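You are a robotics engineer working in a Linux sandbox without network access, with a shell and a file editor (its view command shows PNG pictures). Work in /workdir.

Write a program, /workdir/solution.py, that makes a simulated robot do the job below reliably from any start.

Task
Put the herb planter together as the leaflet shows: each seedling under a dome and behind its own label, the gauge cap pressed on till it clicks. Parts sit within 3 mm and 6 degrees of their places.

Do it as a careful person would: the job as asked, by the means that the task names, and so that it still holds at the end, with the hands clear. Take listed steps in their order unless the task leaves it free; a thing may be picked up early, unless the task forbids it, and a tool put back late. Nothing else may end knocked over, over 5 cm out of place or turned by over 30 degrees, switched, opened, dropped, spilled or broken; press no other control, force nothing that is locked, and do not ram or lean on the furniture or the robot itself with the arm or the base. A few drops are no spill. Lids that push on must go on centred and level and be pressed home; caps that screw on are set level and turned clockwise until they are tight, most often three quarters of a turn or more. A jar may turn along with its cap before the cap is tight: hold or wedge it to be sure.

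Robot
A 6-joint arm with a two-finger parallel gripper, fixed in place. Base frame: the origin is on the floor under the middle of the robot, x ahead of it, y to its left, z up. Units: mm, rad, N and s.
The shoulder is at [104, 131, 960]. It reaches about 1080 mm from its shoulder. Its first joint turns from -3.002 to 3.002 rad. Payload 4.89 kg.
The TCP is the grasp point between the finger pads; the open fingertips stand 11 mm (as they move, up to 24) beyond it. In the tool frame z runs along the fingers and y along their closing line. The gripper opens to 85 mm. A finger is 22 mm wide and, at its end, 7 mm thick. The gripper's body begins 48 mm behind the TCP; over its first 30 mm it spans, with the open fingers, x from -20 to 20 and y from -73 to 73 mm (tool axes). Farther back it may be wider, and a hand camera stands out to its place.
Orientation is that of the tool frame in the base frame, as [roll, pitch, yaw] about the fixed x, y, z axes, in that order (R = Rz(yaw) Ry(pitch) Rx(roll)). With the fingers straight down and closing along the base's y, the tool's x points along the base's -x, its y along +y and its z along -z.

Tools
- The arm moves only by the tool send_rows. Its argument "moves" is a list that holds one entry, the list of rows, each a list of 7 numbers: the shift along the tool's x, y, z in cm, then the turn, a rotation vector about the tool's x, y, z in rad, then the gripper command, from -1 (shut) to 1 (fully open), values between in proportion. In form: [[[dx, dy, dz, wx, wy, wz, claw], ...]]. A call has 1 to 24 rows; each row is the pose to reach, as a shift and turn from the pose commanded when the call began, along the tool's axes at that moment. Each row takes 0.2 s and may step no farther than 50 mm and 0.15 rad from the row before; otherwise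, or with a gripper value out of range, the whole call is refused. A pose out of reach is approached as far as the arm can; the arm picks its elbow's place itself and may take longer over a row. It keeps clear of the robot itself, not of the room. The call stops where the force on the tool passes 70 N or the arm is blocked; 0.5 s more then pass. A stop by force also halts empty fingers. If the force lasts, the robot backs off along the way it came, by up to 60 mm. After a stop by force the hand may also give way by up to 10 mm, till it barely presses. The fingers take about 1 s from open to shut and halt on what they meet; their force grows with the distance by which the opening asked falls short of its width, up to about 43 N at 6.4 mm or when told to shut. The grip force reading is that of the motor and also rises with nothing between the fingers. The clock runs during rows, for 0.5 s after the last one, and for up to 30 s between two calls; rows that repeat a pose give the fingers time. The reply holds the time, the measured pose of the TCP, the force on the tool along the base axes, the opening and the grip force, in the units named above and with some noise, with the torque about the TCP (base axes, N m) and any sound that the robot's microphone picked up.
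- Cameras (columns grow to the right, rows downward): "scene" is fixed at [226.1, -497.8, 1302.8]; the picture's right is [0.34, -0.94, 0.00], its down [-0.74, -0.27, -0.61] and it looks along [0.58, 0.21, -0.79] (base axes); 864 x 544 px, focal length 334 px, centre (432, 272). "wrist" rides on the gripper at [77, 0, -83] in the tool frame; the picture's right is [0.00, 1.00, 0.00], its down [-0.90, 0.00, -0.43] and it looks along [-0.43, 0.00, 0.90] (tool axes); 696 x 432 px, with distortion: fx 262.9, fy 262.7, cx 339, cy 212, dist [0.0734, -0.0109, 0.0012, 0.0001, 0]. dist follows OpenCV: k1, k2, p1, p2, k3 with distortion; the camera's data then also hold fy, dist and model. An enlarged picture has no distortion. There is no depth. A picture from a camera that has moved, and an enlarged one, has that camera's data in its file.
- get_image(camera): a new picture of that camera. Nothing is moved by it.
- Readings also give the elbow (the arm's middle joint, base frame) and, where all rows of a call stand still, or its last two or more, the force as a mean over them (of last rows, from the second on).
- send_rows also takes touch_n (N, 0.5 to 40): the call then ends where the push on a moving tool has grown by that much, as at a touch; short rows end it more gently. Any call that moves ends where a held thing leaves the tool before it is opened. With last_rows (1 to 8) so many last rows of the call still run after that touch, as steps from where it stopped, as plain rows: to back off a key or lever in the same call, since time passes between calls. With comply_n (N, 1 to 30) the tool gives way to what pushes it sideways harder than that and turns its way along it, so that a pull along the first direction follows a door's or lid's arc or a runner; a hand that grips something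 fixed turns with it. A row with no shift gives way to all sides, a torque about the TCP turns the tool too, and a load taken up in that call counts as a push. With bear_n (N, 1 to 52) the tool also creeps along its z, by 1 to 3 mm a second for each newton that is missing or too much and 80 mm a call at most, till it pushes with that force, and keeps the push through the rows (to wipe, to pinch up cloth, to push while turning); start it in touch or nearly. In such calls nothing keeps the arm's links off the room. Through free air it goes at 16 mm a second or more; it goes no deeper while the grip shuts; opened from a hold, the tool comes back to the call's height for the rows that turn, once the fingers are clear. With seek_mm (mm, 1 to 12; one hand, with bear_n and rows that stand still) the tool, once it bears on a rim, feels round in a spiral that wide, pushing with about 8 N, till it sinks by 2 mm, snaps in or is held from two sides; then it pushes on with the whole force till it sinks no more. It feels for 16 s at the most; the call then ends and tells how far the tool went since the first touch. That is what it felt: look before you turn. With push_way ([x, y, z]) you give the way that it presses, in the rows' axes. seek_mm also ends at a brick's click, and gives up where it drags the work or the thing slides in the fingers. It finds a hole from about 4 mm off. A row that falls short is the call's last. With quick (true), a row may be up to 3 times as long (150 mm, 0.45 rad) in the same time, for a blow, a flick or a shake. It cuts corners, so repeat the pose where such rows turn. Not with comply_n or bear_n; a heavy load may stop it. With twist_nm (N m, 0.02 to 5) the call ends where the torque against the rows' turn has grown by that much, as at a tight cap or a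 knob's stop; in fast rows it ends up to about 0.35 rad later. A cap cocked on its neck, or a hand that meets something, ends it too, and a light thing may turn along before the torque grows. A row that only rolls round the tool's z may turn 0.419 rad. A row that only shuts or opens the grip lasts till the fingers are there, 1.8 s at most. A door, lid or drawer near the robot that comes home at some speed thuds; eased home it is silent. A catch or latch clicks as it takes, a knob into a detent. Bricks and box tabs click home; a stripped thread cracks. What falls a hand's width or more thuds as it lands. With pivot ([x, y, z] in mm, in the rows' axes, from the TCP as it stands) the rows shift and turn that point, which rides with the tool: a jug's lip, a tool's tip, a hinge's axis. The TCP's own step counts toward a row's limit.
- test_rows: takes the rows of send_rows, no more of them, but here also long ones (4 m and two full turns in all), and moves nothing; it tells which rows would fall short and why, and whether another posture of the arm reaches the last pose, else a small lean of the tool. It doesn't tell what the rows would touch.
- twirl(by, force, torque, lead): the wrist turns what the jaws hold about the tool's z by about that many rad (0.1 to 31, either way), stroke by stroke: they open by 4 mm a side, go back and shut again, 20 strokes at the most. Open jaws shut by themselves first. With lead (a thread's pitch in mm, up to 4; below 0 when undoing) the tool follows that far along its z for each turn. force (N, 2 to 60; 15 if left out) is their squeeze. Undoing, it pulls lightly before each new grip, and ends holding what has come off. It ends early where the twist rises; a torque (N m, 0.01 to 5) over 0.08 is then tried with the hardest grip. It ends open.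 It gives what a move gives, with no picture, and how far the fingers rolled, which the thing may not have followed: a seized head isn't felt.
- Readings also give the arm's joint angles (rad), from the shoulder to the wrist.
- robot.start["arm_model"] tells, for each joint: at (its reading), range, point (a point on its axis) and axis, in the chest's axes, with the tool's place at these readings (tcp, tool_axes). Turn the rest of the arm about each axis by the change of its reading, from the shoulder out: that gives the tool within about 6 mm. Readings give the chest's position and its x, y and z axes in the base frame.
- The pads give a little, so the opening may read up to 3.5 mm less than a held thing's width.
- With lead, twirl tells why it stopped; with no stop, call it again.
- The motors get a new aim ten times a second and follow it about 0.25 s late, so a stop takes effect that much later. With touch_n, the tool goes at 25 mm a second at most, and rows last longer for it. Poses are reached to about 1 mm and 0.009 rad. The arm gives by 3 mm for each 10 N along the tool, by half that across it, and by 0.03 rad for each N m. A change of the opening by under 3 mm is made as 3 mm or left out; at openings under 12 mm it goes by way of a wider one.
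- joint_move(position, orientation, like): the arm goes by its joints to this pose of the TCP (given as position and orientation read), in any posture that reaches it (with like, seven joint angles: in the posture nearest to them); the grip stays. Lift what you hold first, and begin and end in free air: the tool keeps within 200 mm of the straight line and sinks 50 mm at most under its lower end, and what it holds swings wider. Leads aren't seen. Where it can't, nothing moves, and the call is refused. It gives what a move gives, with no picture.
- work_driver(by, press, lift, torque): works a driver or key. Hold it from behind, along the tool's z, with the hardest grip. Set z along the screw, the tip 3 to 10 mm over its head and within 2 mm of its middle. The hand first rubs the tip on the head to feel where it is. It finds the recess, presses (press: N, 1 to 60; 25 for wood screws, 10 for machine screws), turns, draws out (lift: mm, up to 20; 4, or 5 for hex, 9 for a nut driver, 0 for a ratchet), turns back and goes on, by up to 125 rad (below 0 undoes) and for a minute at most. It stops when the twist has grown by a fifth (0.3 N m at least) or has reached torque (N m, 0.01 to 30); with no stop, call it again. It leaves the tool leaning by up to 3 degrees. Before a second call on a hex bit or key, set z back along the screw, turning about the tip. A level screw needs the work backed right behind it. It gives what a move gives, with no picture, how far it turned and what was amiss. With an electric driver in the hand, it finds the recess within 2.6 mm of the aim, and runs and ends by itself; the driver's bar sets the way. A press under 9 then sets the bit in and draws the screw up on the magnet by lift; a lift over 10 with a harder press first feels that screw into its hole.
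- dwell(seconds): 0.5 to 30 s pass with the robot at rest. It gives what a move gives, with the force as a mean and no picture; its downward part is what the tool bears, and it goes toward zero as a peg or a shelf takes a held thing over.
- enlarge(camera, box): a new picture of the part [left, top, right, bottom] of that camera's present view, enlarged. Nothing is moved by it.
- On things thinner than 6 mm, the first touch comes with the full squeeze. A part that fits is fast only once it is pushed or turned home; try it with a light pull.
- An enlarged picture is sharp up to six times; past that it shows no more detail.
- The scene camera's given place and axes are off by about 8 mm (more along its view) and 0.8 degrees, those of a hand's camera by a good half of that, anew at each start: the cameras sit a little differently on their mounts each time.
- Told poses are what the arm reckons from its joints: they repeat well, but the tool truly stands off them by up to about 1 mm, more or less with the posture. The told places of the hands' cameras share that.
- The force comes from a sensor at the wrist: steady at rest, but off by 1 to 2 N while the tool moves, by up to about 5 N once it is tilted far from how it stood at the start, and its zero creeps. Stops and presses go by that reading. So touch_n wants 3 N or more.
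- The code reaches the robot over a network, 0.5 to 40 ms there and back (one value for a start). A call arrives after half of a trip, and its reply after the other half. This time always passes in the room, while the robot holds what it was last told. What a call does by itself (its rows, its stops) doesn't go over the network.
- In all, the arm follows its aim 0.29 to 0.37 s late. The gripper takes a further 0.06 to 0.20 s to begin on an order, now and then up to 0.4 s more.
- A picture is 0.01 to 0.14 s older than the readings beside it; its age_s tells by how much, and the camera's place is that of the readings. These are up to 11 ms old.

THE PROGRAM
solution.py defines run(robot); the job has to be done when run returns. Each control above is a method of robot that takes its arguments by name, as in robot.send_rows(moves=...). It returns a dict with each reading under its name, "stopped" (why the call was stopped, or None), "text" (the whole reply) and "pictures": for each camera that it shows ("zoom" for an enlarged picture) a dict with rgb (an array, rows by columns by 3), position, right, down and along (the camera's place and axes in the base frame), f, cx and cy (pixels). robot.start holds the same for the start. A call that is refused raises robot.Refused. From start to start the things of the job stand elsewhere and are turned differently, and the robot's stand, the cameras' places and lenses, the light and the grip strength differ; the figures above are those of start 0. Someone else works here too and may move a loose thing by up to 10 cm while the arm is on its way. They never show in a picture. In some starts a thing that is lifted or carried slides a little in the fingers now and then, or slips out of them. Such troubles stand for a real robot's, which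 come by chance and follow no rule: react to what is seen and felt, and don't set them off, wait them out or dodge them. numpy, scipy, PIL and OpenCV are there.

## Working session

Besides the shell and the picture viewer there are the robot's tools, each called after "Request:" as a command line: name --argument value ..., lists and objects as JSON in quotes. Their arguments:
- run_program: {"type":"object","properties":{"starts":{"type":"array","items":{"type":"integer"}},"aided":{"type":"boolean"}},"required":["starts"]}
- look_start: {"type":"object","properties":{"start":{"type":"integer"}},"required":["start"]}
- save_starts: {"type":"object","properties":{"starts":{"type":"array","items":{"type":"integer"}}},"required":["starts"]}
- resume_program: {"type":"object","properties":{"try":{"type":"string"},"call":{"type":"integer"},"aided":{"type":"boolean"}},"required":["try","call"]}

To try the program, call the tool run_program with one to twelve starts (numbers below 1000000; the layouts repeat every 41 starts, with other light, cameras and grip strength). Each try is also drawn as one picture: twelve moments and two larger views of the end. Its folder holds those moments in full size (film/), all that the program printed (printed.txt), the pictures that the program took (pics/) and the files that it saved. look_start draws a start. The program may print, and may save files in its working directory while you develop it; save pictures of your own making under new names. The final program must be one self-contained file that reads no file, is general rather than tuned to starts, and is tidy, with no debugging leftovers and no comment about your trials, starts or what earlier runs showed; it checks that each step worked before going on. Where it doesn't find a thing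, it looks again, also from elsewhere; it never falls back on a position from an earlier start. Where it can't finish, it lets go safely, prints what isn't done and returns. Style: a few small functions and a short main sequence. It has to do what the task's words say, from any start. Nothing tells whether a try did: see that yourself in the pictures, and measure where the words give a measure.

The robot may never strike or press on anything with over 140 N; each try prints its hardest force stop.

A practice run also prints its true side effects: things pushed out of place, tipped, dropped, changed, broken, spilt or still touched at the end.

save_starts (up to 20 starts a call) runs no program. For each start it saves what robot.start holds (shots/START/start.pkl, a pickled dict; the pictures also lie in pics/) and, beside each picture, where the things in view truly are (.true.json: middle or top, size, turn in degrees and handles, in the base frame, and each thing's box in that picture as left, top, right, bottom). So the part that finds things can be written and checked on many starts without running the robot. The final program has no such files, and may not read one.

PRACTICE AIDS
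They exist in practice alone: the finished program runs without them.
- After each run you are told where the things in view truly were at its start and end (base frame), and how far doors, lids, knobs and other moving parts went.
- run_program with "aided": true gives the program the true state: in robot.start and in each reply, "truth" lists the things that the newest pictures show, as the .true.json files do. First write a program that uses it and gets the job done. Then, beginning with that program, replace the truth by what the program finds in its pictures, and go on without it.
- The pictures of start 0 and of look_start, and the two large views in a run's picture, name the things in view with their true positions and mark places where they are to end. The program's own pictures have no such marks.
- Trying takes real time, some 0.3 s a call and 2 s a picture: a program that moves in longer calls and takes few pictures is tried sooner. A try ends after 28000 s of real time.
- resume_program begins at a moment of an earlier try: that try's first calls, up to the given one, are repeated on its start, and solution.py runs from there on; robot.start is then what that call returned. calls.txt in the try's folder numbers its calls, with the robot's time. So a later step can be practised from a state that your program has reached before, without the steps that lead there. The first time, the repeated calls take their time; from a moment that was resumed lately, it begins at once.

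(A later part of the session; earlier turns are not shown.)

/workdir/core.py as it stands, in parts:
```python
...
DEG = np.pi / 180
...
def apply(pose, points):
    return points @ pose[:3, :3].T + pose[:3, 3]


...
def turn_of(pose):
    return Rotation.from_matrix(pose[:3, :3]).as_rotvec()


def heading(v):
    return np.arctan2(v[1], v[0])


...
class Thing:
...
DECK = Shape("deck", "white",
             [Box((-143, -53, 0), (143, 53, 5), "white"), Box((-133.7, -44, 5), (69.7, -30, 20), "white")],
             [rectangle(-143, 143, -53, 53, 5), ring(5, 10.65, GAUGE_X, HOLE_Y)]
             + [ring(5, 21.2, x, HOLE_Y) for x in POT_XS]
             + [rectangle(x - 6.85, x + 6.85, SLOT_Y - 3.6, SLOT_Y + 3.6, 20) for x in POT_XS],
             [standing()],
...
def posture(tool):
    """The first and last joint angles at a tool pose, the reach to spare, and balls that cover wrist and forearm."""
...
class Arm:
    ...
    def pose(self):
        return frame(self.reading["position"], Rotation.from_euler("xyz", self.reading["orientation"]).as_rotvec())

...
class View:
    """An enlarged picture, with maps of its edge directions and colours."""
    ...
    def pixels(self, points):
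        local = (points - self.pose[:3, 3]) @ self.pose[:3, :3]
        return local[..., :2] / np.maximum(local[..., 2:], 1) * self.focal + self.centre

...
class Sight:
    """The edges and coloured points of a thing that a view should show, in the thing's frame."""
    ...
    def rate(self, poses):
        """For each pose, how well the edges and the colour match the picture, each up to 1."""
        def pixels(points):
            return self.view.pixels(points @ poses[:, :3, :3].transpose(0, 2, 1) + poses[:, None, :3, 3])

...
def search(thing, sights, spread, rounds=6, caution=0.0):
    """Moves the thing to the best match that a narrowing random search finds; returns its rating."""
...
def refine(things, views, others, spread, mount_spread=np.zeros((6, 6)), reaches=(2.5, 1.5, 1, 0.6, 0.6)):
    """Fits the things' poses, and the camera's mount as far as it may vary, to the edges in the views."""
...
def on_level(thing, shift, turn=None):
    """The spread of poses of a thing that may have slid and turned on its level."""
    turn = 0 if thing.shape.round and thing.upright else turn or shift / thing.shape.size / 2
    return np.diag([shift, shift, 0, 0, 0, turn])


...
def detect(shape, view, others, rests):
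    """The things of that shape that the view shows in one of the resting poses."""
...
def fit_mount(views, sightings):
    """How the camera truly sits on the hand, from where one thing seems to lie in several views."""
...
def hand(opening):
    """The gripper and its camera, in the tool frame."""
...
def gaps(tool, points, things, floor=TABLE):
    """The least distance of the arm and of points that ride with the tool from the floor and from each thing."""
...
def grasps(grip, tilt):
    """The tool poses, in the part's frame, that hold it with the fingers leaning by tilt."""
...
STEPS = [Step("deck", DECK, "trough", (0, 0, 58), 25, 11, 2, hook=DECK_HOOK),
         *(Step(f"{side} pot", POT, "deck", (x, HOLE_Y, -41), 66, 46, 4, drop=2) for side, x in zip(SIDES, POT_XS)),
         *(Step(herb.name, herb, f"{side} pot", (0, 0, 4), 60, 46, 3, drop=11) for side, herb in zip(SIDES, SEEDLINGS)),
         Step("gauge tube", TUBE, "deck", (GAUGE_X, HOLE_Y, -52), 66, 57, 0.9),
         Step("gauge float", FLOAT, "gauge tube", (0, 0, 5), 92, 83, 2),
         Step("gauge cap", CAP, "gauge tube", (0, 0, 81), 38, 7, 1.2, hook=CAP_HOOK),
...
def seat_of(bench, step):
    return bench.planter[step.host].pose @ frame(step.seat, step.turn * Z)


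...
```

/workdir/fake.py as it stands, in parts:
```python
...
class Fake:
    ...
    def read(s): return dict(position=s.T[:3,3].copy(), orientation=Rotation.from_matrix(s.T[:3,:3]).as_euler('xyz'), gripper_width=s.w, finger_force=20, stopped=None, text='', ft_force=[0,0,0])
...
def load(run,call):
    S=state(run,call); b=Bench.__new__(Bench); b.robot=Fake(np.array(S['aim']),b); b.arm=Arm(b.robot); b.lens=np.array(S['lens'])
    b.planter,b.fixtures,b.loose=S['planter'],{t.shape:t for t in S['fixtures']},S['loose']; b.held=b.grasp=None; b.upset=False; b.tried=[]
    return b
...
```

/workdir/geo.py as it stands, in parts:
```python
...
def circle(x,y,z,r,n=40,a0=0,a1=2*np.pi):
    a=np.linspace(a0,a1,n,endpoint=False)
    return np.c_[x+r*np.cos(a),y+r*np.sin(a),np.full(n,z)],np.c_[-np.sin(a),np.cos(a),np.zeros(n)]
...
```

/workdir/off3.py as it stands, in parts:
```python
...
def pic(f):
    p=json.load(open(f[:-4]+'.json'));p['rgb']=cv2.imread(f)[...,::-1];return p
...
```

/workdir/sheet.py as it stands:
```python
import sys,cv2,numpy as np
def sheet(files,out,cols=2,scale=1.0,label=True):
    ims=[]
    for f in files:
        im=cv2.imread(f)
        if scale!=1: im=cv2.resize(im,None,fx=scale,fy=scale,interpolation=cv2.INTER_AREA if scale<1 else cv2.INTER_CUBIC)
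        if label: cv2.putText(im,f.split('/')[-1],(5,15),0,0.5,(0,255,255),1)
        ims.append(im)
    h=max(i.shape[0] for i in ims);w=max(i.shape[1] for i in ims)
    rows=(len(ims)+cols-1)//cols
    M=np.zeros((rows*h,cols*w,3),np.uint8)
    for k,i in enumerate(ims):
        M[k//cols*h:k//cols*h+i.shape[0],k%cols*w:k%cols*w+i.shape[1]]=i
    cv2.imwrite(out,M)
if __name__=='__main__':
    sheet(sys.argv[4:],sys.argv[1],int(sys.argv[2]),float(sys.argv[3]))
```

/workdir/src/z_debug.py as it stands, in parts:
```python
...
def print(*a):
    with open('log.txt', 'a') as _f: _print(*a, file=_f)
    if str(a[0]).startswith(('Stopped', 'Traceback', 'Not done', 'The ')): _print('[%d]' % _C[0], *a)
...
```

Request:
run_program --starts '[56,61,63,42,44,46,48,49,59,60,62,64]' --aided true

```text
start 56: the program ran to its end; ended at 666 s after 407 calls; force stops 0; side effects: none; picture: runs/053_start56/film.png
truly, at the start (base frame, mm): planter deck middle [637.0, -253.0, 750.0], turned 42.0 degrees; planter pot middle [937.0, 24.0, 769.0], turned -123.0 degrees; basil seedling middle [1001.0, -209.0, 791.0], turned -140.0 degrees; basil label middle [464.0, -703.0, 774.0], turned -127.0 degrees; seedling dome middle [516.0, -511.0, 777.0], turned -170.0 degrees; planter pot middle [878.0, -175.0, 769.0], turned 35.0 degrees; purple basil seedling middle [946.0, -256.0, 791.0], turned -140.0 degrees; purple basil label middle [553.0, -582.0, 774.0], turned -127.0 degrees; seedling dome middle [412.0, -515.0, 777.0], turned -139.0 degrees; planter pot middle [816.0, -88.0, 769.0], turned 4.0 degrees; chive seedling middle [1056.0, -163.0, 794.0], turned -140.0 degrees; chive label middle [509.0, -642.0, 774.0], turned -127.0 degrees; seedling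 dome middle [349.0, -559.0, 777.0], turned -123.0 degrees; gauge tube middle [577.0, -644.0, 794.0], turned -127.0 degrees; gauge float middle [530.0, -708.0, 803.0], turned -127.0 degrees; gauge cap middle [457.0, -423.0, 752.0], turned 2.0 degrees
truly, at the end (base frame, mm): planter deck middle [704.0, -392.0, 808.0], turned -135.0 degrees; planter pot middle [685.0, -430.0, 786.0], turned 172.0 degrees; basil seedling middle [787.0, -328.0, 807.0], turned 171.0 degrees; basil label middle [751.0, -292.0, 828.0], turned -136.0 degrees; seedling dome middle [787.0, -329.0, 844.0], turned -145.0 degrees; planter pot middle [787.0, -329.0, 786.0], turned 51.0 degrees; purple basil seedling middle [737.0, -378.0, 807.0], turned -154.0 degrees; purple basil label middle [700.0, -344.0, 828.0], turned -136.0 degrees; seedling dome middle [736.0, -378.0, 844.0], turned -103.0 degrees; planter pot middle [736.0, -378.0, 786.0], turned -64.0 degrees; chive seedling middle [684.0, -431.0, 810.0], turned -163.0 degrees; chive label middle [650.0, -394.0, 828.0], turned -134.0 degrees; seedling dome middle [684.0, -430.0, 844.0], turned -87.0 degrees; gauge tube middle [637.0, -480.0, 790.0], turned -153.0 degrees; gauge float middle [636.0, -480.0, 804.0], turned -119.0 degrees; gauge cap middle [637.0, -479.0, 853.0], turned 92.0 degrees
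[407] The planter is put together.

start 61: the program ran to its end; ended at 1065 s after 329 calls; force stops 0; side effects: none; picture: runs/053_start61/film.png
truly, at the start (base frame, mm): planter deck middle [555.0, -268.0, 750.0], turned 41.0 degrees; planter pot middle [767.0, -55.0, 769.0], turned 118.0 degrees; basil seedling middle [876.0, -137.0, 791.0], turned -125.0 degrees; basil label middle [377.0, -736.0, 774.0], turned -127.0 degrees; seedling dome middle [462.0, -503.0, 777.0], turned -133.0 degrees; planter pot middle [955.0, -340.0, 769.0], turned 43.0 degrees; purple basil seedling middle [834.0, -196.0, 791.0], turned -125.0 degrees; purple basil label middle [467.0, -616.0, 774.0], turned -127.0 degrees; seedling dome middle [412.0, -571.0, 777.0], turned -108.0 degrees; planter pot middle [771.0, -458.0, 769.0], turned 142.0 degrees; chive seedling middle [917.0, -78.0, 794.0], turned -125.0 degrees; chive label middle [422.0, -676.0, 774.0], turned -127.0 degrees; seedling dome middle [331.0, -610.0, 777.0], turned -133.0 degrees; gauge tube middle [491.0, -677.0, 794.0], turned -127.0 degrees; gauge float middle [443.0, -741.0, 803.0], turned -127.0 degrees; gauge cap middle [341.0, -405.0, 752.0], turned 118.0 degrees
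truly, at the end (base frame, mm): planter deck middle [555.0, -268.0, 750.0], turned 41.0 degrees; planter pot middle [767.0, -55.0, 769.0], turned 118.0 degrees; basil seedling middle [876.0, -137.0, 791.0], turned -125.0 degrees; basil label middle [377.0, -736.0, 774.0], turned -127.0 degrees; seedling dome middle [462.0, -503.0, 777.0], turned -133.0 degrees; planter pot middle [955.0, -340.0, 769.0], turned 43.0 degrees; purple basil seedling middle [834.0, -196.0, 791.0], turned -125.0 degrees; purple basil label middle [467.0, -616.0, 774.0], turned -127.0 degrees; seedling dome middle [412.0, -571.0, 777.0], turned -108.0 degrees; planter pot middle [771.0, -458.0, 769.0], turned 142.0 degrees; chive seedling middle [917.0, -78.0, 794.0], turned -125.0 degrees; chive label middle [422.0, -676.0, 774.0], turned -127.0 degrees; seedling dome middle [331.0, -610.0, 777.0], turned -133.0 degrees; gauge tube middle [491.0, -677.0, 794.0], turned -127.0 degrees; gauge float middle [443.0, -741.0, 803.0], turned -127.0 degrees; gauge cap middle [341.0, -405.0, 752.0], turned 118.0 degrees
[54] Stopped short, as no grasp reaches the deck.
[111] Stopped short, as no grasp reaches the deck.
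[168] Stopped short, as no grasp reaches the deck.
[225] Stopped short, as no grasp reaches the deck.
[283] Stopped short, as no grasp reaches the deck.
[328] Stopped short, as the deck is not where it was.
[329] Not done: deck, left pot, middle pot, right pot, basil seedling, purple basil seedling, chive seedling, gauge tube, gauge float, gauge cap, left dome, middle dome, right dome, basil label, purple basil label, chive label, the cap's click.

start 63: the program ran to its end; ended at 627 s after 373 calls; force stops 0; side effects: none; picture: runs/053_start63/film.png
truly, at the start (base frame, mm): planter deck middle [536.0, -149.0, 750.0], turned -86.0 degrees; planter pot middle [521.0, 186.0, 769.0], turned 165.0 degrees; basil seedling middle [744.0, 168.0, 791.0], turned -87.0 degrees; basil label middle [726.0, -550.0, 774.0], turned -88.0 degrees; seedling dome middle [633.0, -346.0, 777.0], turned -103.0 degrees; planter pot middle [532.0, 99.0, 769.0], turned 150.0 degrees; purple basil seedling middle [748.0, 96.0, 791.0], turned -87.0 degrees; purple basil label middle [720.0, -400.0, 774.0], turned -88.0 degrees; seedling dome middle [634.0, -422.0, 777.0], turned -93.0 degrees; planter pot middle [860.0, 248.0, 769.0], turned -167.0 degrees; chive seedling middle [741.0, 240.0, 794.0], turned -87.0 degrees; chive label middle [723.0, -475.0, 774.0], turned -88.0 degrees; seedling dome middle [562.0, -511.0, 777.0], turned -120.0 degrees; gauge tube middle [778.0, -432.0, 794.0], turned -88.0 degrees; gauge float middle [781.0, -512.0, 803.0], turned -88.0 degrees; gauge cap middle [505.0, -367.0, 752.0], turned 129.0 degrees
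truly, at the end (base frame, mm): planter deck middle [675.0, -130.0, 808.0], turned -90.0 degrees; planter pot middle [689.0, -97.0, 786.0], turned 115.0 degrees; basil seedling middle [689.0, -26.0, 807.0], turned -67.0 degrees; basil label middle [638.0, -26.0, 828.0], turned -90.0 degrees; seedling dome middle [690.0, -26.0, 844.0], turned -73.0 degrees; planter pot middle [689.0, -26.0, 786.0], turned 110.0 degrees; purple basil seedling middle [689.0, -96.0, 807.0], turned -110.0 degrees; purple basil label middle [638.0, -97.0, 828.0], turned -89.0 degrees; seedling dome middle [690.0, -97.0, 844.0], turned -62.0 degrees; planter pot middle [689.0, -170.0, 786.0], turned 154.0 degrees; chive seedling middle [689.0, -169.0, 810.0], turned -127.0 degrees; chive label middle [637.0, -169.0, 828.0], turned -90.0 degrees; seedling dome middle [689.0, -169.0, 844.0], turned -90.0 degrees; gauge tube middle [689.0, -238.0, 790.0], turned -78.0 degrees; gauge float middle [689.0, -238.0, 804.0], turned -78.0 degrees; gauge cap middle [689.0, -238.0, 853.0], turned -151.0 degrees
[373] The planter is put together.

start 42: the program ran to its end; ended at 735 s after 432 calls; force stops 0; side effects: none; picture: runs/053_start42/film.png
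truly, at the start (base frame, mm): planter deck middle [501.0, -230.0, 750.0], turned -133.0 degrees; planter pot middle [1098.0, -182.0, 769.0], turned -127.0 degrees; basil seedling middle [838.0, -71.0, 791.0], turned -145.0 degrees; basil label middle [419.0, -628.0, 774.0], turned -121.0 degrees; seedling dome middle [448.0, -430.0, 777.0], turned -123.0 degrees; planter pot middle [677.0, -94.0, 769.0], turned 153.0 degrees; purple basil seedling middle [779.0, -112.0, 791.0], turned -145.0 degrees; purple basil label middle [497.0, -500.0, 774.0], turned -121.0 degrees; seedling dome middle [346.0, -486.0, 777.0], turned -133.0 degrees; planter pot middle [962.0, -140.0, 769.0], turned -19.0 degrees; chive seedling middle [898.0, -30.0, 794.0], turned -145.0 degrees; chive label middle [458.0, -564.0, 774.0], turned -121.0 degrees; seedling dome middle [284.0, -587.0, 777.0], turned 171.0 degrees; gauge tube middle [527.0, -559.0, 794.0], turned -121.0 degrees; gauge float middle [485.0, -627.0, 803.0], turned -121.0 degrees; gauge cap middle [332.0, -360.0, 767.0], turned -107.0 degrees
truly, at the end (base frame, mm): planter deck middle [634.0, -321.0, 808.0], turned -135.0 degrees; planter pot middle [616.0, -360.0, 786.0], turned -113.0 degrees; basil seedling middle [716.0, -257.0, 807.0], turned -172.0 degrees; basil label middle [682.0, -221.0, 828.0], turned -135.0 degrees; seedling dome middle [717.0, -257.0, 844.0], turned -99.0 degrees; planter pot middle [716.0, -257.0, 786.0], turned 167.0 degrees; purple basil seedling middle [665.0, -309.0, 807.0], turned -160.0 degrees; purple basil label middle [630.0, -273.0, 828.0], turned -135.0 degrees; seedling dome middle [665.0, -309.0, 844.0], turned -98.0 degrees; planter pot middle [665.0, -309.0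, 786.0], turned -4.0 degrees; chive seedling middle [616.0, -360.0, 810.0], turned 180.0 degrees; chive label middle [580.0, -323.0, 828.0], turned -135.0 degrees; seedling dome middle [617.0, -360.0, 844.0], turned -155.0 degrees; gauge tube middle [567.0, -408.0, 790.0], turned -107.0 degrees; gauge float middle [567.0, -408.0, 804.0], turned -107.0 degrees; gauge cap middle [567.0, -408.0, 853.0], turned -52.0 degrees
[313] Stopped short, as the basil label slipped out of the fingers.
[432] The planter is put together.

start 44: the program ran to its end; ended at 635 s after 399 calls; force stops 0; side effects: none; picture: runs/053_start44/film.png
truly, at the start (base frame, mm): planter deck middle [636.0, -187.0, 750.0], turned -134.0 degrees; planter pot middle [823.0, -7.0, 769.0], turned 35.0 degrees; basil seedling middle [839.0, -190.0, 791.0], turned -138.0 degrees; basil label middle [365.0, -730.0, 774.0], turned -126.0 degrees; seedling dome middle [429.0, -405.0, 777.0], turned 111.0 degrees; planter pot middle [903.0, -272.0, 769.0], turned -33.0 degrees; purple basil seedling middle [786.0, -237.0, 791.0], turned -138.0 degrees; purple basil label middle [453.0, -609.0, 774.0], turned -126.0 degrees; seedling dome middle [376.0, -572.0, 777.0], turned 109.0 degrees; planter pot middle [679.0, -536.0, 769.0], turned -124.0 degrees; chive seedling middle [893.0, -142.0, 794.0], turned -138.0 degrees; chive label middle [409.0, -670.0, 774.0], turned -126.0 degrees; seedling dome middle [279.0, -508.0, 777.0], turned -100.0 degrees; gauge tube middle [478.0, -671.0, 794.0], turned -126.0 degrees; gauge float middle [430.0, -735.0, 803.0], turned -126.0 degrees; gauge cap middle [390.0, -466.0, 767.0], turned -157.0 degrees
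truly, at the end (base frame, mm): planter deck middle [632.0, -392.0, 808.0], turned -135.0 degrees; planter pot middle [613.0, -429.0, 786.0], turned -31.0 degrees; basil seedling middle [715.0, -329.0, 807.0], turned -164.0 degrees; basil label middle [679.0, -291.0, 828.0], turned -135.0 degrees; seedling dome middle [715.0, -329.0, 844.0], turned 136.0 degrees; planter pot middle [715.0, -328.0, 786.0], turned -9.0 degrees; purple basil seedling middle [665.0, -378.0, 807.0], turned -148.0 degrees; purple basil label middle [629.0, -343.0, 828.0], turned -135.0 degrees; seedling dome middle [664.0, -379.0, 844.0], turned 134.0 degrees; planter pot middle [665.0, -379.0, 786.0], turned -160.0 degrees; chive seedling middle [613.0, -429.0, 810.0], turned -162.0 degrees; chive label middle [576.0, -394.0, 828.0], turned -135.0 degrees; seedling dome middle [613.0, -429.0, 844.0], turned -65.0 degrees; gauge tube middle [566.0, -478.0, 790.0], turned -101.0 degrees; gauge float middle [566.0, -478.0, 804.0], turned -111.0 degrees; gauge cap middle [566.0, -478.0, 853.0], turned -91.0 degrees
[399] The planter is put together.

start 46: the program ran to its end; ended at 734 s after 432 calls; force stops 0; side effects: none; picture: runs/053_start46/film.png
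truly, at the start (base frame, mm): planter deck middle [623.0, -183.0, 750.0], turned -134.0 degrees; planter pot middle [965.0, 35.0, 769.0], turned 110.0 degrees; basil seedling middle [1005.0, -96.0, 791.0], turned -116.0 degrees; basil label middle [480.0, -609.0, 774.0], turned -131.0 degrees; seedling dome middle [565.0, -402.0, 777.0], turned -138.0 degrees; planter pot middle [863.0, -63.0, 769.0], turned -59.0 degrees; purple basil seedling middle [974.0, -161.0, 791.0], turned -116.0 degrees; purple basil label middle [578.0, -495.0, 774.0], turned -131.0 degrees; seedling dome middle [482.0, -453.0, 777.0], turned -159.0 degrees; planter pot middle [899.0, -291.0, 769.0], turned -145.0 degrees; chive seedling middle [1036.0, -31.0, 794.0], turned -116.0 degrees; chive label middle [529.0, -552.0, 774.0], turned -131.0 degrees; seedling dome middle [354.0, -468.0, 777.0], turned -133.0 degrees; gauge tube middle [597.0, -558.0, 794.0], turned -131.0 degrees; gauge float middle [545.0, -619.0, 803.0], turned -131.0 degrees; gauge cap middle [513.0, -344.0, 767.0], turned -149.0 degrees
truly, at the end (base frame, mm): planter deck middle [739.0, -286.0, 808.0], turned -135.0 degrees; planter pot middle [720.0, -324.0, 786.0], turned 115.0 degrees; basil seedling middle [823.0, -223.0, 807.0], turned -165.0 degrees; basil label middle [787.0, -187.0, 828.0], turned -135.0 degrees; seedling dome middle [823.0, -224.0, 844.0], turned -113.0 degrees; planter pot middle [772.0, -274.0, 786.0], turned -57.0 degrees; purple basil seedling middle [773.0, -274.0, 807.0], turned -134.0 degrees; purple basil label middle [735.0, -238.0, 828.0], turned -135.0 degrees; seedling dome middle [772.0, -274.0, 844.0], turned -134.0 degrees; planter pot middle [822.0, -223.0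, 786.0], turned -111.0 degrees; chive seedling middle [720.0, -324.0, 810.0], turned -142.0 degrees; chive label middle [685.0, -287.0, 828.0], turned -135.0 degrees; seedling dome middle [720.0, -324.0, 844.0], turned -99.0 degrees; gauge tube middle [672.0, -371.0, 790.0], turned -85.0 degrees; gauge float middle [672.0, -371.0, 804.0], turned -114.0 degrees; gauge cap middle [672.0, -371.0, 853.0], turned -135.0 degrees
[313] Stopped short, as the basil label slipped out of the fingers.
[432] The planter is put together.

start 48: the program ran to its end; ended at 622 s after 367 calls; force stops 0; side effects: none; picture: runs/053_start48/film.png
truly, at the start (base frame, mm): planter deck middle [436.0, -224.0, 750.0], turned -145.0 degrees; planter pot middle [682.0, -130.0, 769.0], turned 168.0 degrees; basil seedling middle [833.0, -213.0, 791.0], turned -141.0 degrees; basil label middle [378.0, -636.0, 774.0], turned -161.0 degrees; seedling dome middle [407.0, -452.0, 777.0], turned -155.0 degrees; planter pot middle [638.0, -24.0, 769.0], turned 138.0 degrees; purple basil seedling middle [777.0, -258.0, 791.0], turned -141.0 degrees; purple basil label middle [520.0, -588.0, 774.0], turned -161.0 degrees; seedling dome middle [302.0, -465.0, 777.0], turned -136.0 degrees; planter pot middle [819.0, -27.0, 769.0], turned 67.0 degrees; chive seedling middle [889.0, -167.0, 794.0], turned -141.0 degrees; chive label middle [449.0, -612.0, 774.0], turned -161.0 degrees; seedling dome middle [256.0, -553.0, 777.0], turned -128.0 degrees; gauge tube middle [505.0, -652.0, 794.0], turned -161.0 degrees; gauge float middle [430.0, -678.0, 803.0], turned -161.0 degrees; gauge cap middle [308.0, -373.0, 767.0], turned -142.0 degrees
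truly, at the end (base frame, mm): planter deck middle [562.0, -321.0, 808.0], turned -135.0 degrees; planter pot middle [646.0, -257.0, 786.0], turned -177.0 degrees; basil seedling middle [645.0, -257.0, 807.0], turned -154.0 degrees; basil label middle [609.0, -222.0, 828.0], turned -135.0 degrees; seedling dome middle [645.0, -258.0, 844.0], turned -120.0 degrees; planter pot middle [595.0, -309.0, 786.0], turned 83.0 degrees; purple basil seedling middle [595.0, -309.0, 807.0], turned -153.0 degrees; purple basil label middle [558.0, -273.0, 828.0], turned -135.0 degrees; seedling dome middle [595.0, -309.0, 844.0], turned -101.0 degrees; planter pot middle [545.0, -360.0, 786.0], turned 3.0 degrees; chive seedling middle [545.0, -360.0, 810.0], turned -164.0 degrees; chive label middle [508.0, -324.0, 828.0], turned -135.0 degrees; seedling dome middle [545.0, -361.0, 844.0], turned -93.0 degrees; gauge tube middle [496.0, -408.0, 790.0], turned -136.0 degrees; gauge float middle [496.0, -408.0, 804.0], turned -146.0 degrees; gauge cap middle [496.0, -408.0, 853.0], turned 173.0 degrees
[367] The planter is put together.

start 49: the program ran to its end; ended at 589 s after 371 calls; force stops 0; side effects: none; picture: runs/053_start49/film.png
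truly, at the start (base frame, mm): planter deck middle [520.0, -286.0, 750.0], turned -132.0 degrees; planter pot middle [893.0, -91.0, 769.0], turned 161.0 degrees; basil seedling middle [901.0, -218.0, 791.0], turned -136.0 degrees; basil label middle [407.0, -701.0, 774.0], turned -133.0 degrees; seedling dome middle [478.0, -523.0, 777.0], turned -112.0 degrees; planter pot middle [690.0, -117.0, 769.0], turned 149.0 degrees; purple basil seedling middle [849.0, -267.0, 791.0], turned -136.0 degrees; purple basil label middle [509.0, -590.0, 774.0], turned -133.0 degrees; seedling dome middle [350.0, -536.0, 777.0], turned -116.0 degrees; planter pot middle [982.0, -446.0, 769.0], turned 88.0 degrees; chive seedling middle [953.0, -168.0, 794.0], turned -136.0 degrees; chive label middle [458.0, -646.0, 774.0], turned -133.0 degrees; seedling dome middle [393.0, -608.0, 777.0], turned -102.0 degrees; gauge tube middle [526.0, -654.0, 794.0], turned -133.0 degrees; gauge float middle [472.0, -713.0, 803.0], turned -133.0 degrees; gauge cap middle [427.0, -443.0, 767.0], turned -148.0 degrees
truly, at the end (base frame, mm): planter deck middle [632.0, -394.0, 808.0], turned -135.0 degrees; planter pot middle [614.0, -432.0, 786.0], turned 97.0 degrees; basil seedling middle [715.0, -330.0, 807.0], turned -161.0 degrees; basil label middle [680.0, -294.0, 828.0], turned -135.0 degrees; seedling dome middle [715.0, -331.0, 844.0], turned -86.0 degrees; planter pot middle [716.0, -330.0, 786.0], turned 165.0 degrees; purple basil seedling middle [665.0, -383.0, 807.0], turned -153.0 degrees; purple basil label middle [629.0, -346.0, 828.0], turned -135.0 degrees; seedling dome middle [665.0, -382.0, 844.0], turned -91.0 degrees; planter pot middle [665.0, -382.0, 786.0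], turned 125.0 degrees; chive seedling middle [615.0, -432.0, 810.0], turned -162.0 degrees; chive label middle [579.0, -397.0, 828.0], turned -135.0 degrees; seedling dome middle [614.0, -432.0, 844.0], turned -76.0 degrees; gauge tube middle [566.0, -482.0, 790.0], turned -117.0 degrees; gauge float middle [566.0, -481.0, 804.0], turned -117.0 degrees; gauge cap middle [566.0, -482.0, 853.0], turned -172.0 degrees
[371] The planter is put together.

start 59: the program ran to its end; ended at 601 s after 369 calls; force stops 0; side effects: none; picture: runs/053_start59/film.png
truly, at the start (base frame, mm): planter deck middle [673.0, -156.0, 750.0], turned -137.0 degrees; planter pot middle [951.0, 65.0, 769.0], turned -19.0 degrees; basil seedling middle [1020.0, -144.0, 791.0], turned -142.0 degrees; basil label middle [488.0, -550.0, 774.0], turned -136.0 degrees; seedling dome middle [552.0, -397.0, 777.0], turned -121.0 degrees; planter pot middle [869.0, -326.0, 769.0], turned -13.0 degrees; purple basil seedling middle [964.0, -188.0, 791.0], turned -142.0 degrees; purple basil label middle [596.0, -446.0, 774.0], turned -136.0 degrees; seedling dome middle [421.0, -413.0, 777.0], turned -133.0 degrees; planter pot middle [853.0, -23.0, 769.0], turned -33.0 degrees; chive seedling middle [1077.0, -99.0, 794.0], turned -142.0 degrees; chive label middle [542.0, -498.0, 774.0], turned -136.0 degrees; seedling dome middle [358.0, -455.0, 777.0], turned -137.0 degrees; gauge tube middle [610.0, -511.0, 794.0], turned -136.0 degrees; gauge float middle [552.0, -566.0, 803.0], turned -136.0 degrees; gauge cap middle [462.0, -319.0, 752.0], turned 7.0 degrees
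truly, at the end (base frame, mm): planter deck middle [738.0, -286.0, 808.0], turned -135.0 degrees; planter pot middle [718.0, -325.0, 786.0], turned -94.0 degrees; basil seedling middle [820.0, -223.0, 807.0], turned -171.0 degrees; basil label middle [783.0, -186.0, 828.0], turned -135.0 degrees; seedling dome middle [820.0, -223.0, 844.0], turned -95.0 degrees; planter pot middle [820.0, -223.0, 786.0], turned 23.0 degrees; purple basil seedling middle [769.0, -272.0, 807.0], turned -154.0 degrees; purple basil label middle [733.0, -238.0, 828.0], turned -134.0 degrees; seedling dome middle [769.0, -273.0, 844.0], turned -108.0 degrees; planter pot middle [769.0, -273.0, 786.0], turned -97.0 degrees; chive seedling middle [718.0, -325.0, 810.0], turned -172.0 degrees; chive label middle [683.0, -289.0, 828.0], turned -134.0 degrees; seedling dome middle [718.0, -326.0, 844.0], turned -101.0 degrees; gauge tube middle [671.0, -374.0, 790.0], turned -156.0 degrees; gauge float middle [672.0, -373.0, 804.0], turned -116.0 degrees; gauge cap middle [671.0, -374.0, 853.0], turned -140.0 degrees
[369] The planter is put together.

start 60: the program ran to its end; ended at 130 s after 78 calls; force stops 0; side effects: none; picture: runs/053_start60/film.png
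truly, at the start (base frame, mm): planter deck middle [500.0, -234.0, 750.0], turned -137.0 degrees; planter pot middle [1049.0, -130.0, 769.0], turned 155.0 degrees; basil seedling middle [902.0, -156.0, 791.0], turned -134.0 degrees; basil label middle [387.0, -580.0, 774.0], turned -142.0 degrees; seedling dome middle [410.0, -420.0, 777.0], turned -137.0 degrees; planter pot middle [808.0, -69.0, 769.0], turned -18.0 degrees; purple basil seedling middle [852.0, -208.0, 791.0], turned -134.0 degrees; purple basil label middle [506.0, -488.0, 774.0], turned -142.0 degrees; seedling dome middle [357.0, -473.0, 777.0], turned -114.0 degrees; planter pot middle [669.0, -78.0, 769.0], turned 171.0 degrees; chive seedling middle [952.0, -104.0, 794.0], turned -134.0 degrees; chive label middle [446.0, -534.0, 774.0], turned -142.0 degrees; seedling dome middle [290.0, -526.0, 777.0], turned -116.0 degrees; gauge tube middle [512.0, -554.0, 794.0], turned -142.0 degrees; gauge float middle [449.0, -603.0, 803.0], turned -142.0 degrees; gauge cap middle [330.0, -361.0, 767.0], turned -129.0 degrees
truly, at the end (base frame, mm): planter deck middle [500.0, -234.0, 750.0], turned -137.0 degrees; basil seedling middle [902.0, -156.0, 791.0], turned -134.0 degrees; basil label middle [387.0, -580.0, 774.0], turned -142.0 degrees; seedling dome middle [410.0, -420.0, 777.0], turned -137.0 degrees; planter pot middle [808.0, -69.0, 769.0], turned -18.0 degrees; purple basil seedling middle [852.0, -208.0, 791.0], turned -134.0 degrees; purple basil label middle [506.0, -488.0, 774.0], turned -142.0 degrees; seedling dome middle [357.0, -473.0, 777.0], turned -114.0 degrees; planter pot middle [669.0, -78.0, 769.0], turned 171.0 degrees; chive label middle [446.0, -534.0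, 774.0], turned -142.0 degrees; seedling dome middle [290.0, -526.0, 777.0], turned -116.0 degrees; gauge tube middle [512.0, -554.0, 794.0], turned -142.0 degrees; gauge float middle [449.0, -603.0, 803.0], turned -142.0 degrees; gauge cap middle [330.0, -361.0, 767.0], turned -129.0 degrees; planter trough middle [632.0, -321.0, 775.0], turned -135.0 degrees; label holder middle [465.0, -558.0, 758.0], turned -142.0 degrees
[12] Stopped short, as the camera could not be calibrated.
[25] Stopped short, as the camera could not be calibrated.
[38] Stopped short, as the camera could not be calibrated.
[51] Stopped short, as the camera could not be calibrated.
[64] Stopped short, as the camera could not be calibrated.
[77] Stopped short, as the camera could not be calibrated.
[78] Not done: deck, left pot, middle pot, right pot, basil seedling, purple basil seedling, chive seedling, gauge tube, gauge float, gauge cap, left dome, middle dome, right dome, basil label, purple basil label, chive label, the cap's click.

start 62: the program ran to its end; ended at 990 s after 563 calls; force stops 0; side effects: none; picture: runs/053_start62/film.png
truly, at the start (base frame, mm): planter deck middle [631.0, -261.0, 750.0], turned -129.0 degrees; planter pot middle [1062.0, -340.0, 769.0], turned -132.0 degrees; basil seedling middle [1000.0, -123.0, 791.0], turned -130.0 degrees; basil label middle [466.0, -639.0, 774.0], turned -139.0 degrees; seedling dome middle [517.0, -462.0, 777.0], turned -130.0 degrees; planter pot middle [876.0, -30.0, 769.0], turned -178.0 degrees; purple basil seedling middle [954.0, -178.0, 791.0], turned -130.0 degrees; purple basil label middle [578.0, -540.0, 774.0], turned -139.0 degrees; seedling dome middle [439.0, -495.0, 777.0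], turned -114.0 degrees; planter pot middle [763.0, -97.0, 769.0], turned -123.0 degrees; chive seedling middle [1046.0, -67.0, 794.0], turned -130.0 degrees; chive label middle [522.0, -590.0, 774.0], turned -139.0 degrees; seedling dome middle [360.0, -559.0, 777.0], turned -115.0 degrees; gauge tube middle [589.0, -605.0, 794.0], turned -139.0 degrees; gauge float middle [529.0, -658.0, 803.0], turned -139.0 degrees; gauge cap middle [417.0, -403.0, 752.0], turned 147.0 degrees
truly, at the end (base frame, mm): planter deck middle [740.0, -357.0, 808.0], turned -135.0 degrees; planter pot middle [773.0, -345.0, 786.0], turned -96.0 degrees; basil seedling middle [822.0, -294.0, 807.0], turned -176.0 degrees; basil label middle [786.0, -257.0, 828.0], turned -134.0 degrees; seedling dome middle [822.0, -294.0, 844.0], turned -110.0 degrees; planter pot middle [722.0, -394.0, 786.0], turned 107.0 degrees; purple basil seedling middle [773.0, -344.0, 807.0], turned -151.0 degrees; purple basil label middle [735.0, -308.0, 828.0], turned -135.0 degrees; seedling dome middle [772.0, -345.0, 844.0], turned -83.0 degrees; planter pot middle [822.0, -294.0, 786.0], turned -97.0 degrees; chive seedling middle [723.0, -394.0, 810.0], turned -161.0 degrees; chive label middle [685.0, -358.0, 828.0], turned -135.0 degrees; seedling dome middle [722.0, -394.0, 844.0], turned -82.0 degrees; gauge tube middle [671.0, -443.0, 790.0], turned -118.0 degrees; gauge float middle [673.0, -443.0, 804.0], turned -116.0 degrees; gauge cap middle [673.0, -443.0, 853.0], turned -161.0 degrees
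[318] Stopped short, as the dome is not where it was.
[443] Stopped short, as the basil label slipped out of the fingers.
[563] The planter is put together.

start 64: the program ran to its end; ended at 598 s after 375 calls; force stops 0; side effects: none; picture: runs/053_start64/film.png
truly, at the start (base frame, mm): planter deck middle [600.0, -209.0, 750.0], turned -130.0 degrees; planter pot middle [866.0, -67.0, 769.0], turned 103.0 degrees; basil seedling middle [966.0, -154.0, 791.0], turned -120.0 degrees; basil label middle [471.0, -647.0, 774.0], turned -124.0 degrees; seedling dome middle [527.0, -443.0, 777.0], turned -145.0 degrees; planter pot middle [832.0, 45.0, 769.0], turned -20.0 degrees; purple basil seedling middle [930.0, -216.0, 791.0], turned -120.0 degrees; purple basil label middle [556.0, -524.0, 774.0], turned -124.0 degrees; seedling dome middle [437.0, -476.0, 777.0], turned -145.0 degrees; planter pot middle [872.0, -314.0, 769.0], turned 68.0 degrees; chive seedling middle [1001.0, -91.0, 794.0], turned -120.0 degrees; chive label middle [514.0, -585.0, 774.0], turned -124.0 degrees; seedling dome middle [362.0, -439.0, 777.0], turned -141.0 degrees; gauge tube middle [583.0, -584.0, 794.0], turned -124.0 degrees; gauge float middle [537.0, -650.0, 803.0], turned -124.0 degrees; gauge cap middle [442.0, -341.0, 767.0], turned -142.0 degrees
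truly, at the end (base frame, mm): planter deck middle [704.0, -321.0, 808.0], turned -135.0 degrees; planter pot middle [736.0, -308.0, 786.0], turned 108.0 degrees; basil seedling middle [787.0, -257.0, 807.0], turned -144.0 degrees; basil label middle [751.0, -220.0, 828.0], turned -135.0 degrees; seedling dome middle [786.0, -257.0, 844.0], turned -110.0 degrees; planter pot middle [685.0, -358.0, 786.0], turned -94.0 degrees; purple basil seedling middle [736.0, -307.0, 807.0], turned -138.0 degrees; purple basil label middle [701.0, -272.0, 828.0], turned -135.0 degrees; seedling dome middle [736.0, -308.0, 844.0], turned -120.0 degrees; planter pot middle [787.0, -258.0, 786.0], turned 94.0 degrees; chive seedling middle [686.0, -357.0, 810.0], turned -158.0 degrees; chive label middle [650.0, -322.0, 828.0], turned -134.0 degrees; seedling dome middle [685.0, -358.0, 844.0], turned -116.0 degrees; gauge tube middle [637.0, -406.0, 790.0], turned -111.0 degrees; gauge float middle [637.0, -406.0, 804.0], turned -110.0 degrees; gauge cap middle [637.0, -406.0, 853.0], turned -176.0 degrees
[375] The planter is put together.
```

```bash
cd /workdir; head -30 runs/053_start61/log.txt | cut -c1-200; echo; ls runs/053_start60/pics | head -20; head -5 runs/053_start60/log.txt; python sheet.py tmp/s.png 3 0.6 $(ls runs/053_start60/pics/*zoom.png | head -6)
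```

```text
      TILTED gauge cap [341.0, -405.0, 752.0] 94 118.0 [734.0, 770.0]
survey 641s mount [ 5.2  0.7 -2.4] [4.6 0.  2.7]
  > deck [ 554.4 -266.8  750. ] 40.7  0.81
  > pot [ 954.6 -337.8  769. ] 0.0  0.74
  > gauge tube [ 491.3 -676.6  794. ] 0.0  0.72
  > pot [766.8 -54.  769. ] 0.0  0.71
  > pot [ 770.8 -456.6  769. ] 0.0  0.68
  > purple basil label [ 467.  -614.9  774. ] -126.9  0.55
  > gauge float [ 443.6 -740.7  802.6] 0.0  0.55
  > chive seedling [916.  -76.6 792. ] 0.0  0.53
  > basil seedling [ 875.  -135.6  789. ] 0.0  0.52
  > dome [ 331.2 -609.   777. ] 0.0  0.51
  > dome [ 412.4 -570.5  777. ] 0.0  0.50
  > basil label [ 377.5 -734.7  774. ] -125.4  0.49
  > dome [ 461.8 -502.5  777. ] 0.0  0.48
  > purple basil seedling [ 833.8 -194.7  789. ] 0.0  0.45
  > chive label [ 422.3 -675.3  774. ] -126.3  0.43
  > gauge cap [ 340.8 -404.1  751.7] 18.2 lying 0.43
  > trough [ 632.2 -390.7  774.6] -135.0  0.81
PLACE deck call 38 t 50.8
  TURN ABOUT deck
   examine deck [ 554.4 -266.8  750. ] m0.81 -> [ 554.4 -266.8  750. ] tilt 0 m0.81 #1 53s ERR [-0.6  1.2] 0.0 tilt 0
  TURN ABOUT deck
   examine deck [ 554.4 -266.8  750. ] m0.81 -> [ 554.6 -266.7  750.3] tilt 0 m0.81 #2 56s ERR [-0.4  1.3] 0.3 tilt 0
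Stopped short, as no grasp reaches the deck.
   strays deck call 79 87s [ 609. -220.  749.]/0.43 [ 500. -314.  750.]/0.43 [ 249. -730.  794.]/0.60 [778. 146. 801.]/0.07
   examine deck [ 554.5 -267.1  750. ] m0.80 -> [ 554.5 -266.7  750.2] tilt 0 m0.81 #3 51s ERR [-0.5  1.3] 0.2 tilt 0
survey 201s mount [ 5.2  0.7 -2.4] [4.6 0.  2.7]
  > pot [ 955.1 -338.5  769. ] 0.0  0.76
  > gauge tube [ 491.7 -676.5  794. ] 0.0  0.75

000_scene.json
000_scene.png
000_wrist.json
000_wrist.png
002_zoom.json
002_zoom.png
005_zoom.json
005_zoom.png
007_zoom.json
007_zoom.png
010_zoom.json
010_zoom.png
012_zoom.json
012_zoom.png
015_zoom.json
015_zoom.png
018_zoom.json
018_zoom.png
021_zoom.json
021_zoom.png
Stopped short, as the camera could not be calibrated.
Stopped short, as the camera could not be calibrated.
Stopped short, as the camera could not be calibrated.
Stopped short, as the camera could not be calibrated.
Stopped short, as the camera could not be calibrated.
```

View /workdir/tmp/s.png

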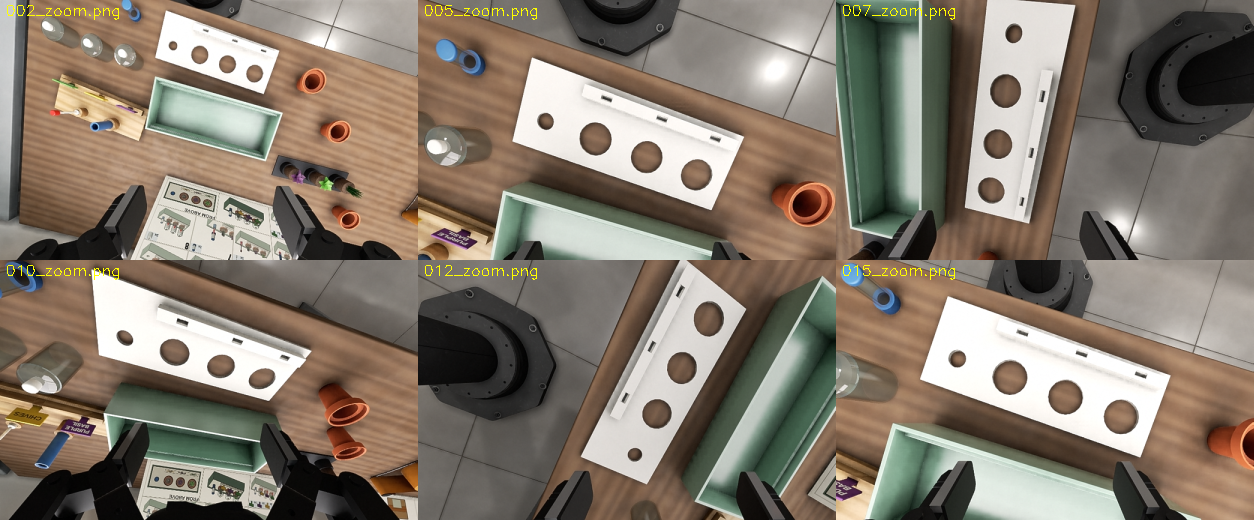

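```bash
cd /workdir; cat > tmp/t2.py <<'EOF'
from off3 import *
import pickle
np.set_printoptions(precision=2, suppress=True, linewidth=200)
fs=sorted(glob.glob('runs/053_start60/pics/*zoom.png'))[:6]
V=[View(pic(f),np.eye(4)) for f in fs]
found=detect(DECK,V[0],[],DECK.rests)
for t in found: print(t.middle,heading(t.pose[:3,0])/DEG,t.match)
deck=found[0]; S=[]
for view in V[1:]:
    seen=Thing(DECK,deck.pose); search(seen,[Sight(seen,view,[])],on_level(seen,10,0.02)); refine([seen],[view],[],np.diag([5,5,5,.01,.01,.02])); S.append(seen)
    print(seen.middle,heading(seen.pose[:3,0])/DEG,seen.match,np.ravel(Sight(seen,view,[]).rate(seen.pose[None])))
m,d=fit_mount(V[1:],S); print(m[:3,3],turn_of(m),d.middle,[np.ravel(Sight(d,v,[]).rate(d.pose[None])) for v in V[1:]])
for v in V[1:]:
    at=v.pixels(apply(d.pose,DECK.paint)); print(np.median(v.read(v.hsv[...,1],at)),np.median(v.read(v.hsv[...,2],at)))
EOF
python tmp/t2.py; cat > tmp/t3.py <<'EOF'
from fake import *
b=load('053_start61',38); part=[t for t in b.loose if t.shape is DECK][0]; others=[t for t in b.things if t is not part]; seat=seat_of(b,STEPS[0])
print(apply(inv(b.planter['trough'].pose),part.middle))
for grip in DECK.grips:
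    pts=np.vstack([hand(o).hull for o in (grip.wide,grip.width)])
    for tilt in (0,-10,10,-25,25):
      for g in grasps(grip,tilt*DEG):
        a,s=part.pose@g,seat@g
        print(grip.width,tilt,'pick roll %.2f spare %.0f gap %.1f'%(posture(a).roll,posture(a).spare,gaps(a,pts,others).min()),'| seat roll %.2f spare %.0f gap %.1f'%(posture(s).roll,posture(s).spare,gaps(s,pts,others).min()))
EOF
python tmp/t3.py
```

```text
[ 502.16 -235.64  750.  ] -137.14427148679476 0.5977155708288825
[ 613.75 -322.38  750.  ] -135.57504259709503 0.2506067477052444
[ 827.56 -592.27  750.  ] -54.69958717847514 0.17337433158681015
[ 244.45 -677.95  750.  ] 135.17631954397422 0.1472372556821175
[640.88  91.4  750.  ] 45.03770821176196 0.14455381598825082
[ 468.47 -147.72  750.  ] 42.51817259955466 0.12802234341558483
[ 500.11 -230.91  745.28] -137.3895581504579 0.4374003993691745 [0.44 0.82]
[ 494.77 -235.06  744.9 ] -137.6855057195437 0.48385882230737076 [0.48 0.77]
[ 497.8  -236.75  745.87] -137.44394702047038 0.4303223520607502 [0.43 0.71]
[ 501.22 -234.45  744.53] -137.35039399643375 0.4829519407251672 [0.48 0.8 ]
[ 493.62 -235.65  748.99] -137.48717855332066 0.31760921543334486 [0.32 0.76]
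[ 9.69  5.18 -6.68] [ 0.01 -0.03 -0.03] [ 497.53 -234.91  750.03] [array([0.5 , 0.84]), array([0.56, 0.8 ]), array([0.42, 0.71]), array([0.5 , 0.79]), array([0.35, 0.88])]
0.037589684 0.93822914
0.037849072 0.8516214
0.03708171 0.9509627
0.03945527 0.80184746
0.030799165 0.9881333
[ -32.6 -142.7   10. ]
14.1 0 pick roll 1.68 spare 186 gap -1.9 | seat roll -1.57 spare 186 gap -0.4
14.1 0 pick roll -1.46 spare 186 gap -1.9 | seat roll 1.57 spare 186 gap -0.4
14.1 -10 pick roll 1.76 spare 152 gap -1.7 | seat roll -1.64 spare 151 gap -0.4
14.1 -10 pick roll -1.54 spare 151 gap -1.8 | seat roll 1.64 spare 151 gap -0.4
14.1 10 pick roll 1.60 spare 151 gap -1.8 | seat roll -1.50 spare 151 gap -0.4
14.1 10 pick roll -1.38 spare 152 gap -1.7 | seat roll 1.50 spare 151 gap -0.4
14.1 -25 pick roll 1.88 spare 105 gap -1.3 | seat roll -1.76 spare 103 gap -0.4
14.1 -25 pick roll -1.66 spare 102 gap -2.0 | seat roll 1.75 spare 103 gap -0.4
14.1 25 pick roll 1.48 spare 102 gap -2.0 | seat roll -1.39 spare 103 gap -0.4
14.1 25 pick roll -1.26 spare 105 gap -1.3 | seat roll 1.38 spare 103 gap -0.4
35.8 0 pick roll 0.14 spare 186 gap 1.0 | seat roll 3.13 spare -34 gap 31.0
35.8 0 pick roll -3.01 spare -9 gap 1.0 | seat roll -0.01 spare 186 gap 31.0
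35.8 -10 pick roll 0.14 spare 166 gap 1.0 | seat roll 3.13 spare -34 gap 35.8
35.8 -10 pick roll -3.02 spare -11 gap 1.0 | seat roll -0.01 spare 186 gap 23.3
35.8 10 pick roll 0.13 spare 182 gap 1.0 | seat roll 3.13 spare -33 gap 23.3
35.8 10 pick roll -3.00 spare -7 gap 1.0 | seat roll -0.01 spare 173 gap 35.8
35.8 -25 pick roll 0.15 spare 110 gap 1.0 | seat roll 3.13 spare -34 gap 30.1
35.8 -25 pick roll -3.04 spare -16 gap 1.0 | seat roll -0.01 spare 185 gap 24.8
35.8 25 pick roll 0.10 spare 176 gap 1.0 | seat roll 3.13 spare -33 gap 24.8
35.8 25 pick roll -2.99 spare -6 gap 1.0 | seat roll -0.01 spare 98 gap 30.1
```

```bash
cd /workdir; python - <<'EOF'
import pickle
s=pickle.load(open('shots/0/start.pkl','rb')); m=s['arm_model']
print(type(m), m.keys() if hasattr(m,'keys') else len(m))
for j in (m['joints'] if 'joints' in m else m): print(j)
EOF
cat >> tmp/t2.py <<'EOF'
ims=[]
for v in V[1:3]:
    im=v.image.clip(0,255).astype(np.uint8).copy()
    for u,w in v.pixels(apply(d.pose,Sight(d,v,[]).edges[:,0])): cv2.circle(im,(int(round(u)),int(round(w))),1,(255,0,255),-1)
    ims.append(im)
cv2.imwrite('tmp/s.png',np.hstack(ims)[...,::-1])
EOF
python tmp/t2.py >/dev/null
```

```text
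<class 'dict'> dict_keys(['at', 'range', 'point', 'axis', 'slides', 'tcp', 'tool_axes'])
at
range
point
axis
slides
tcp
tool_axes
```

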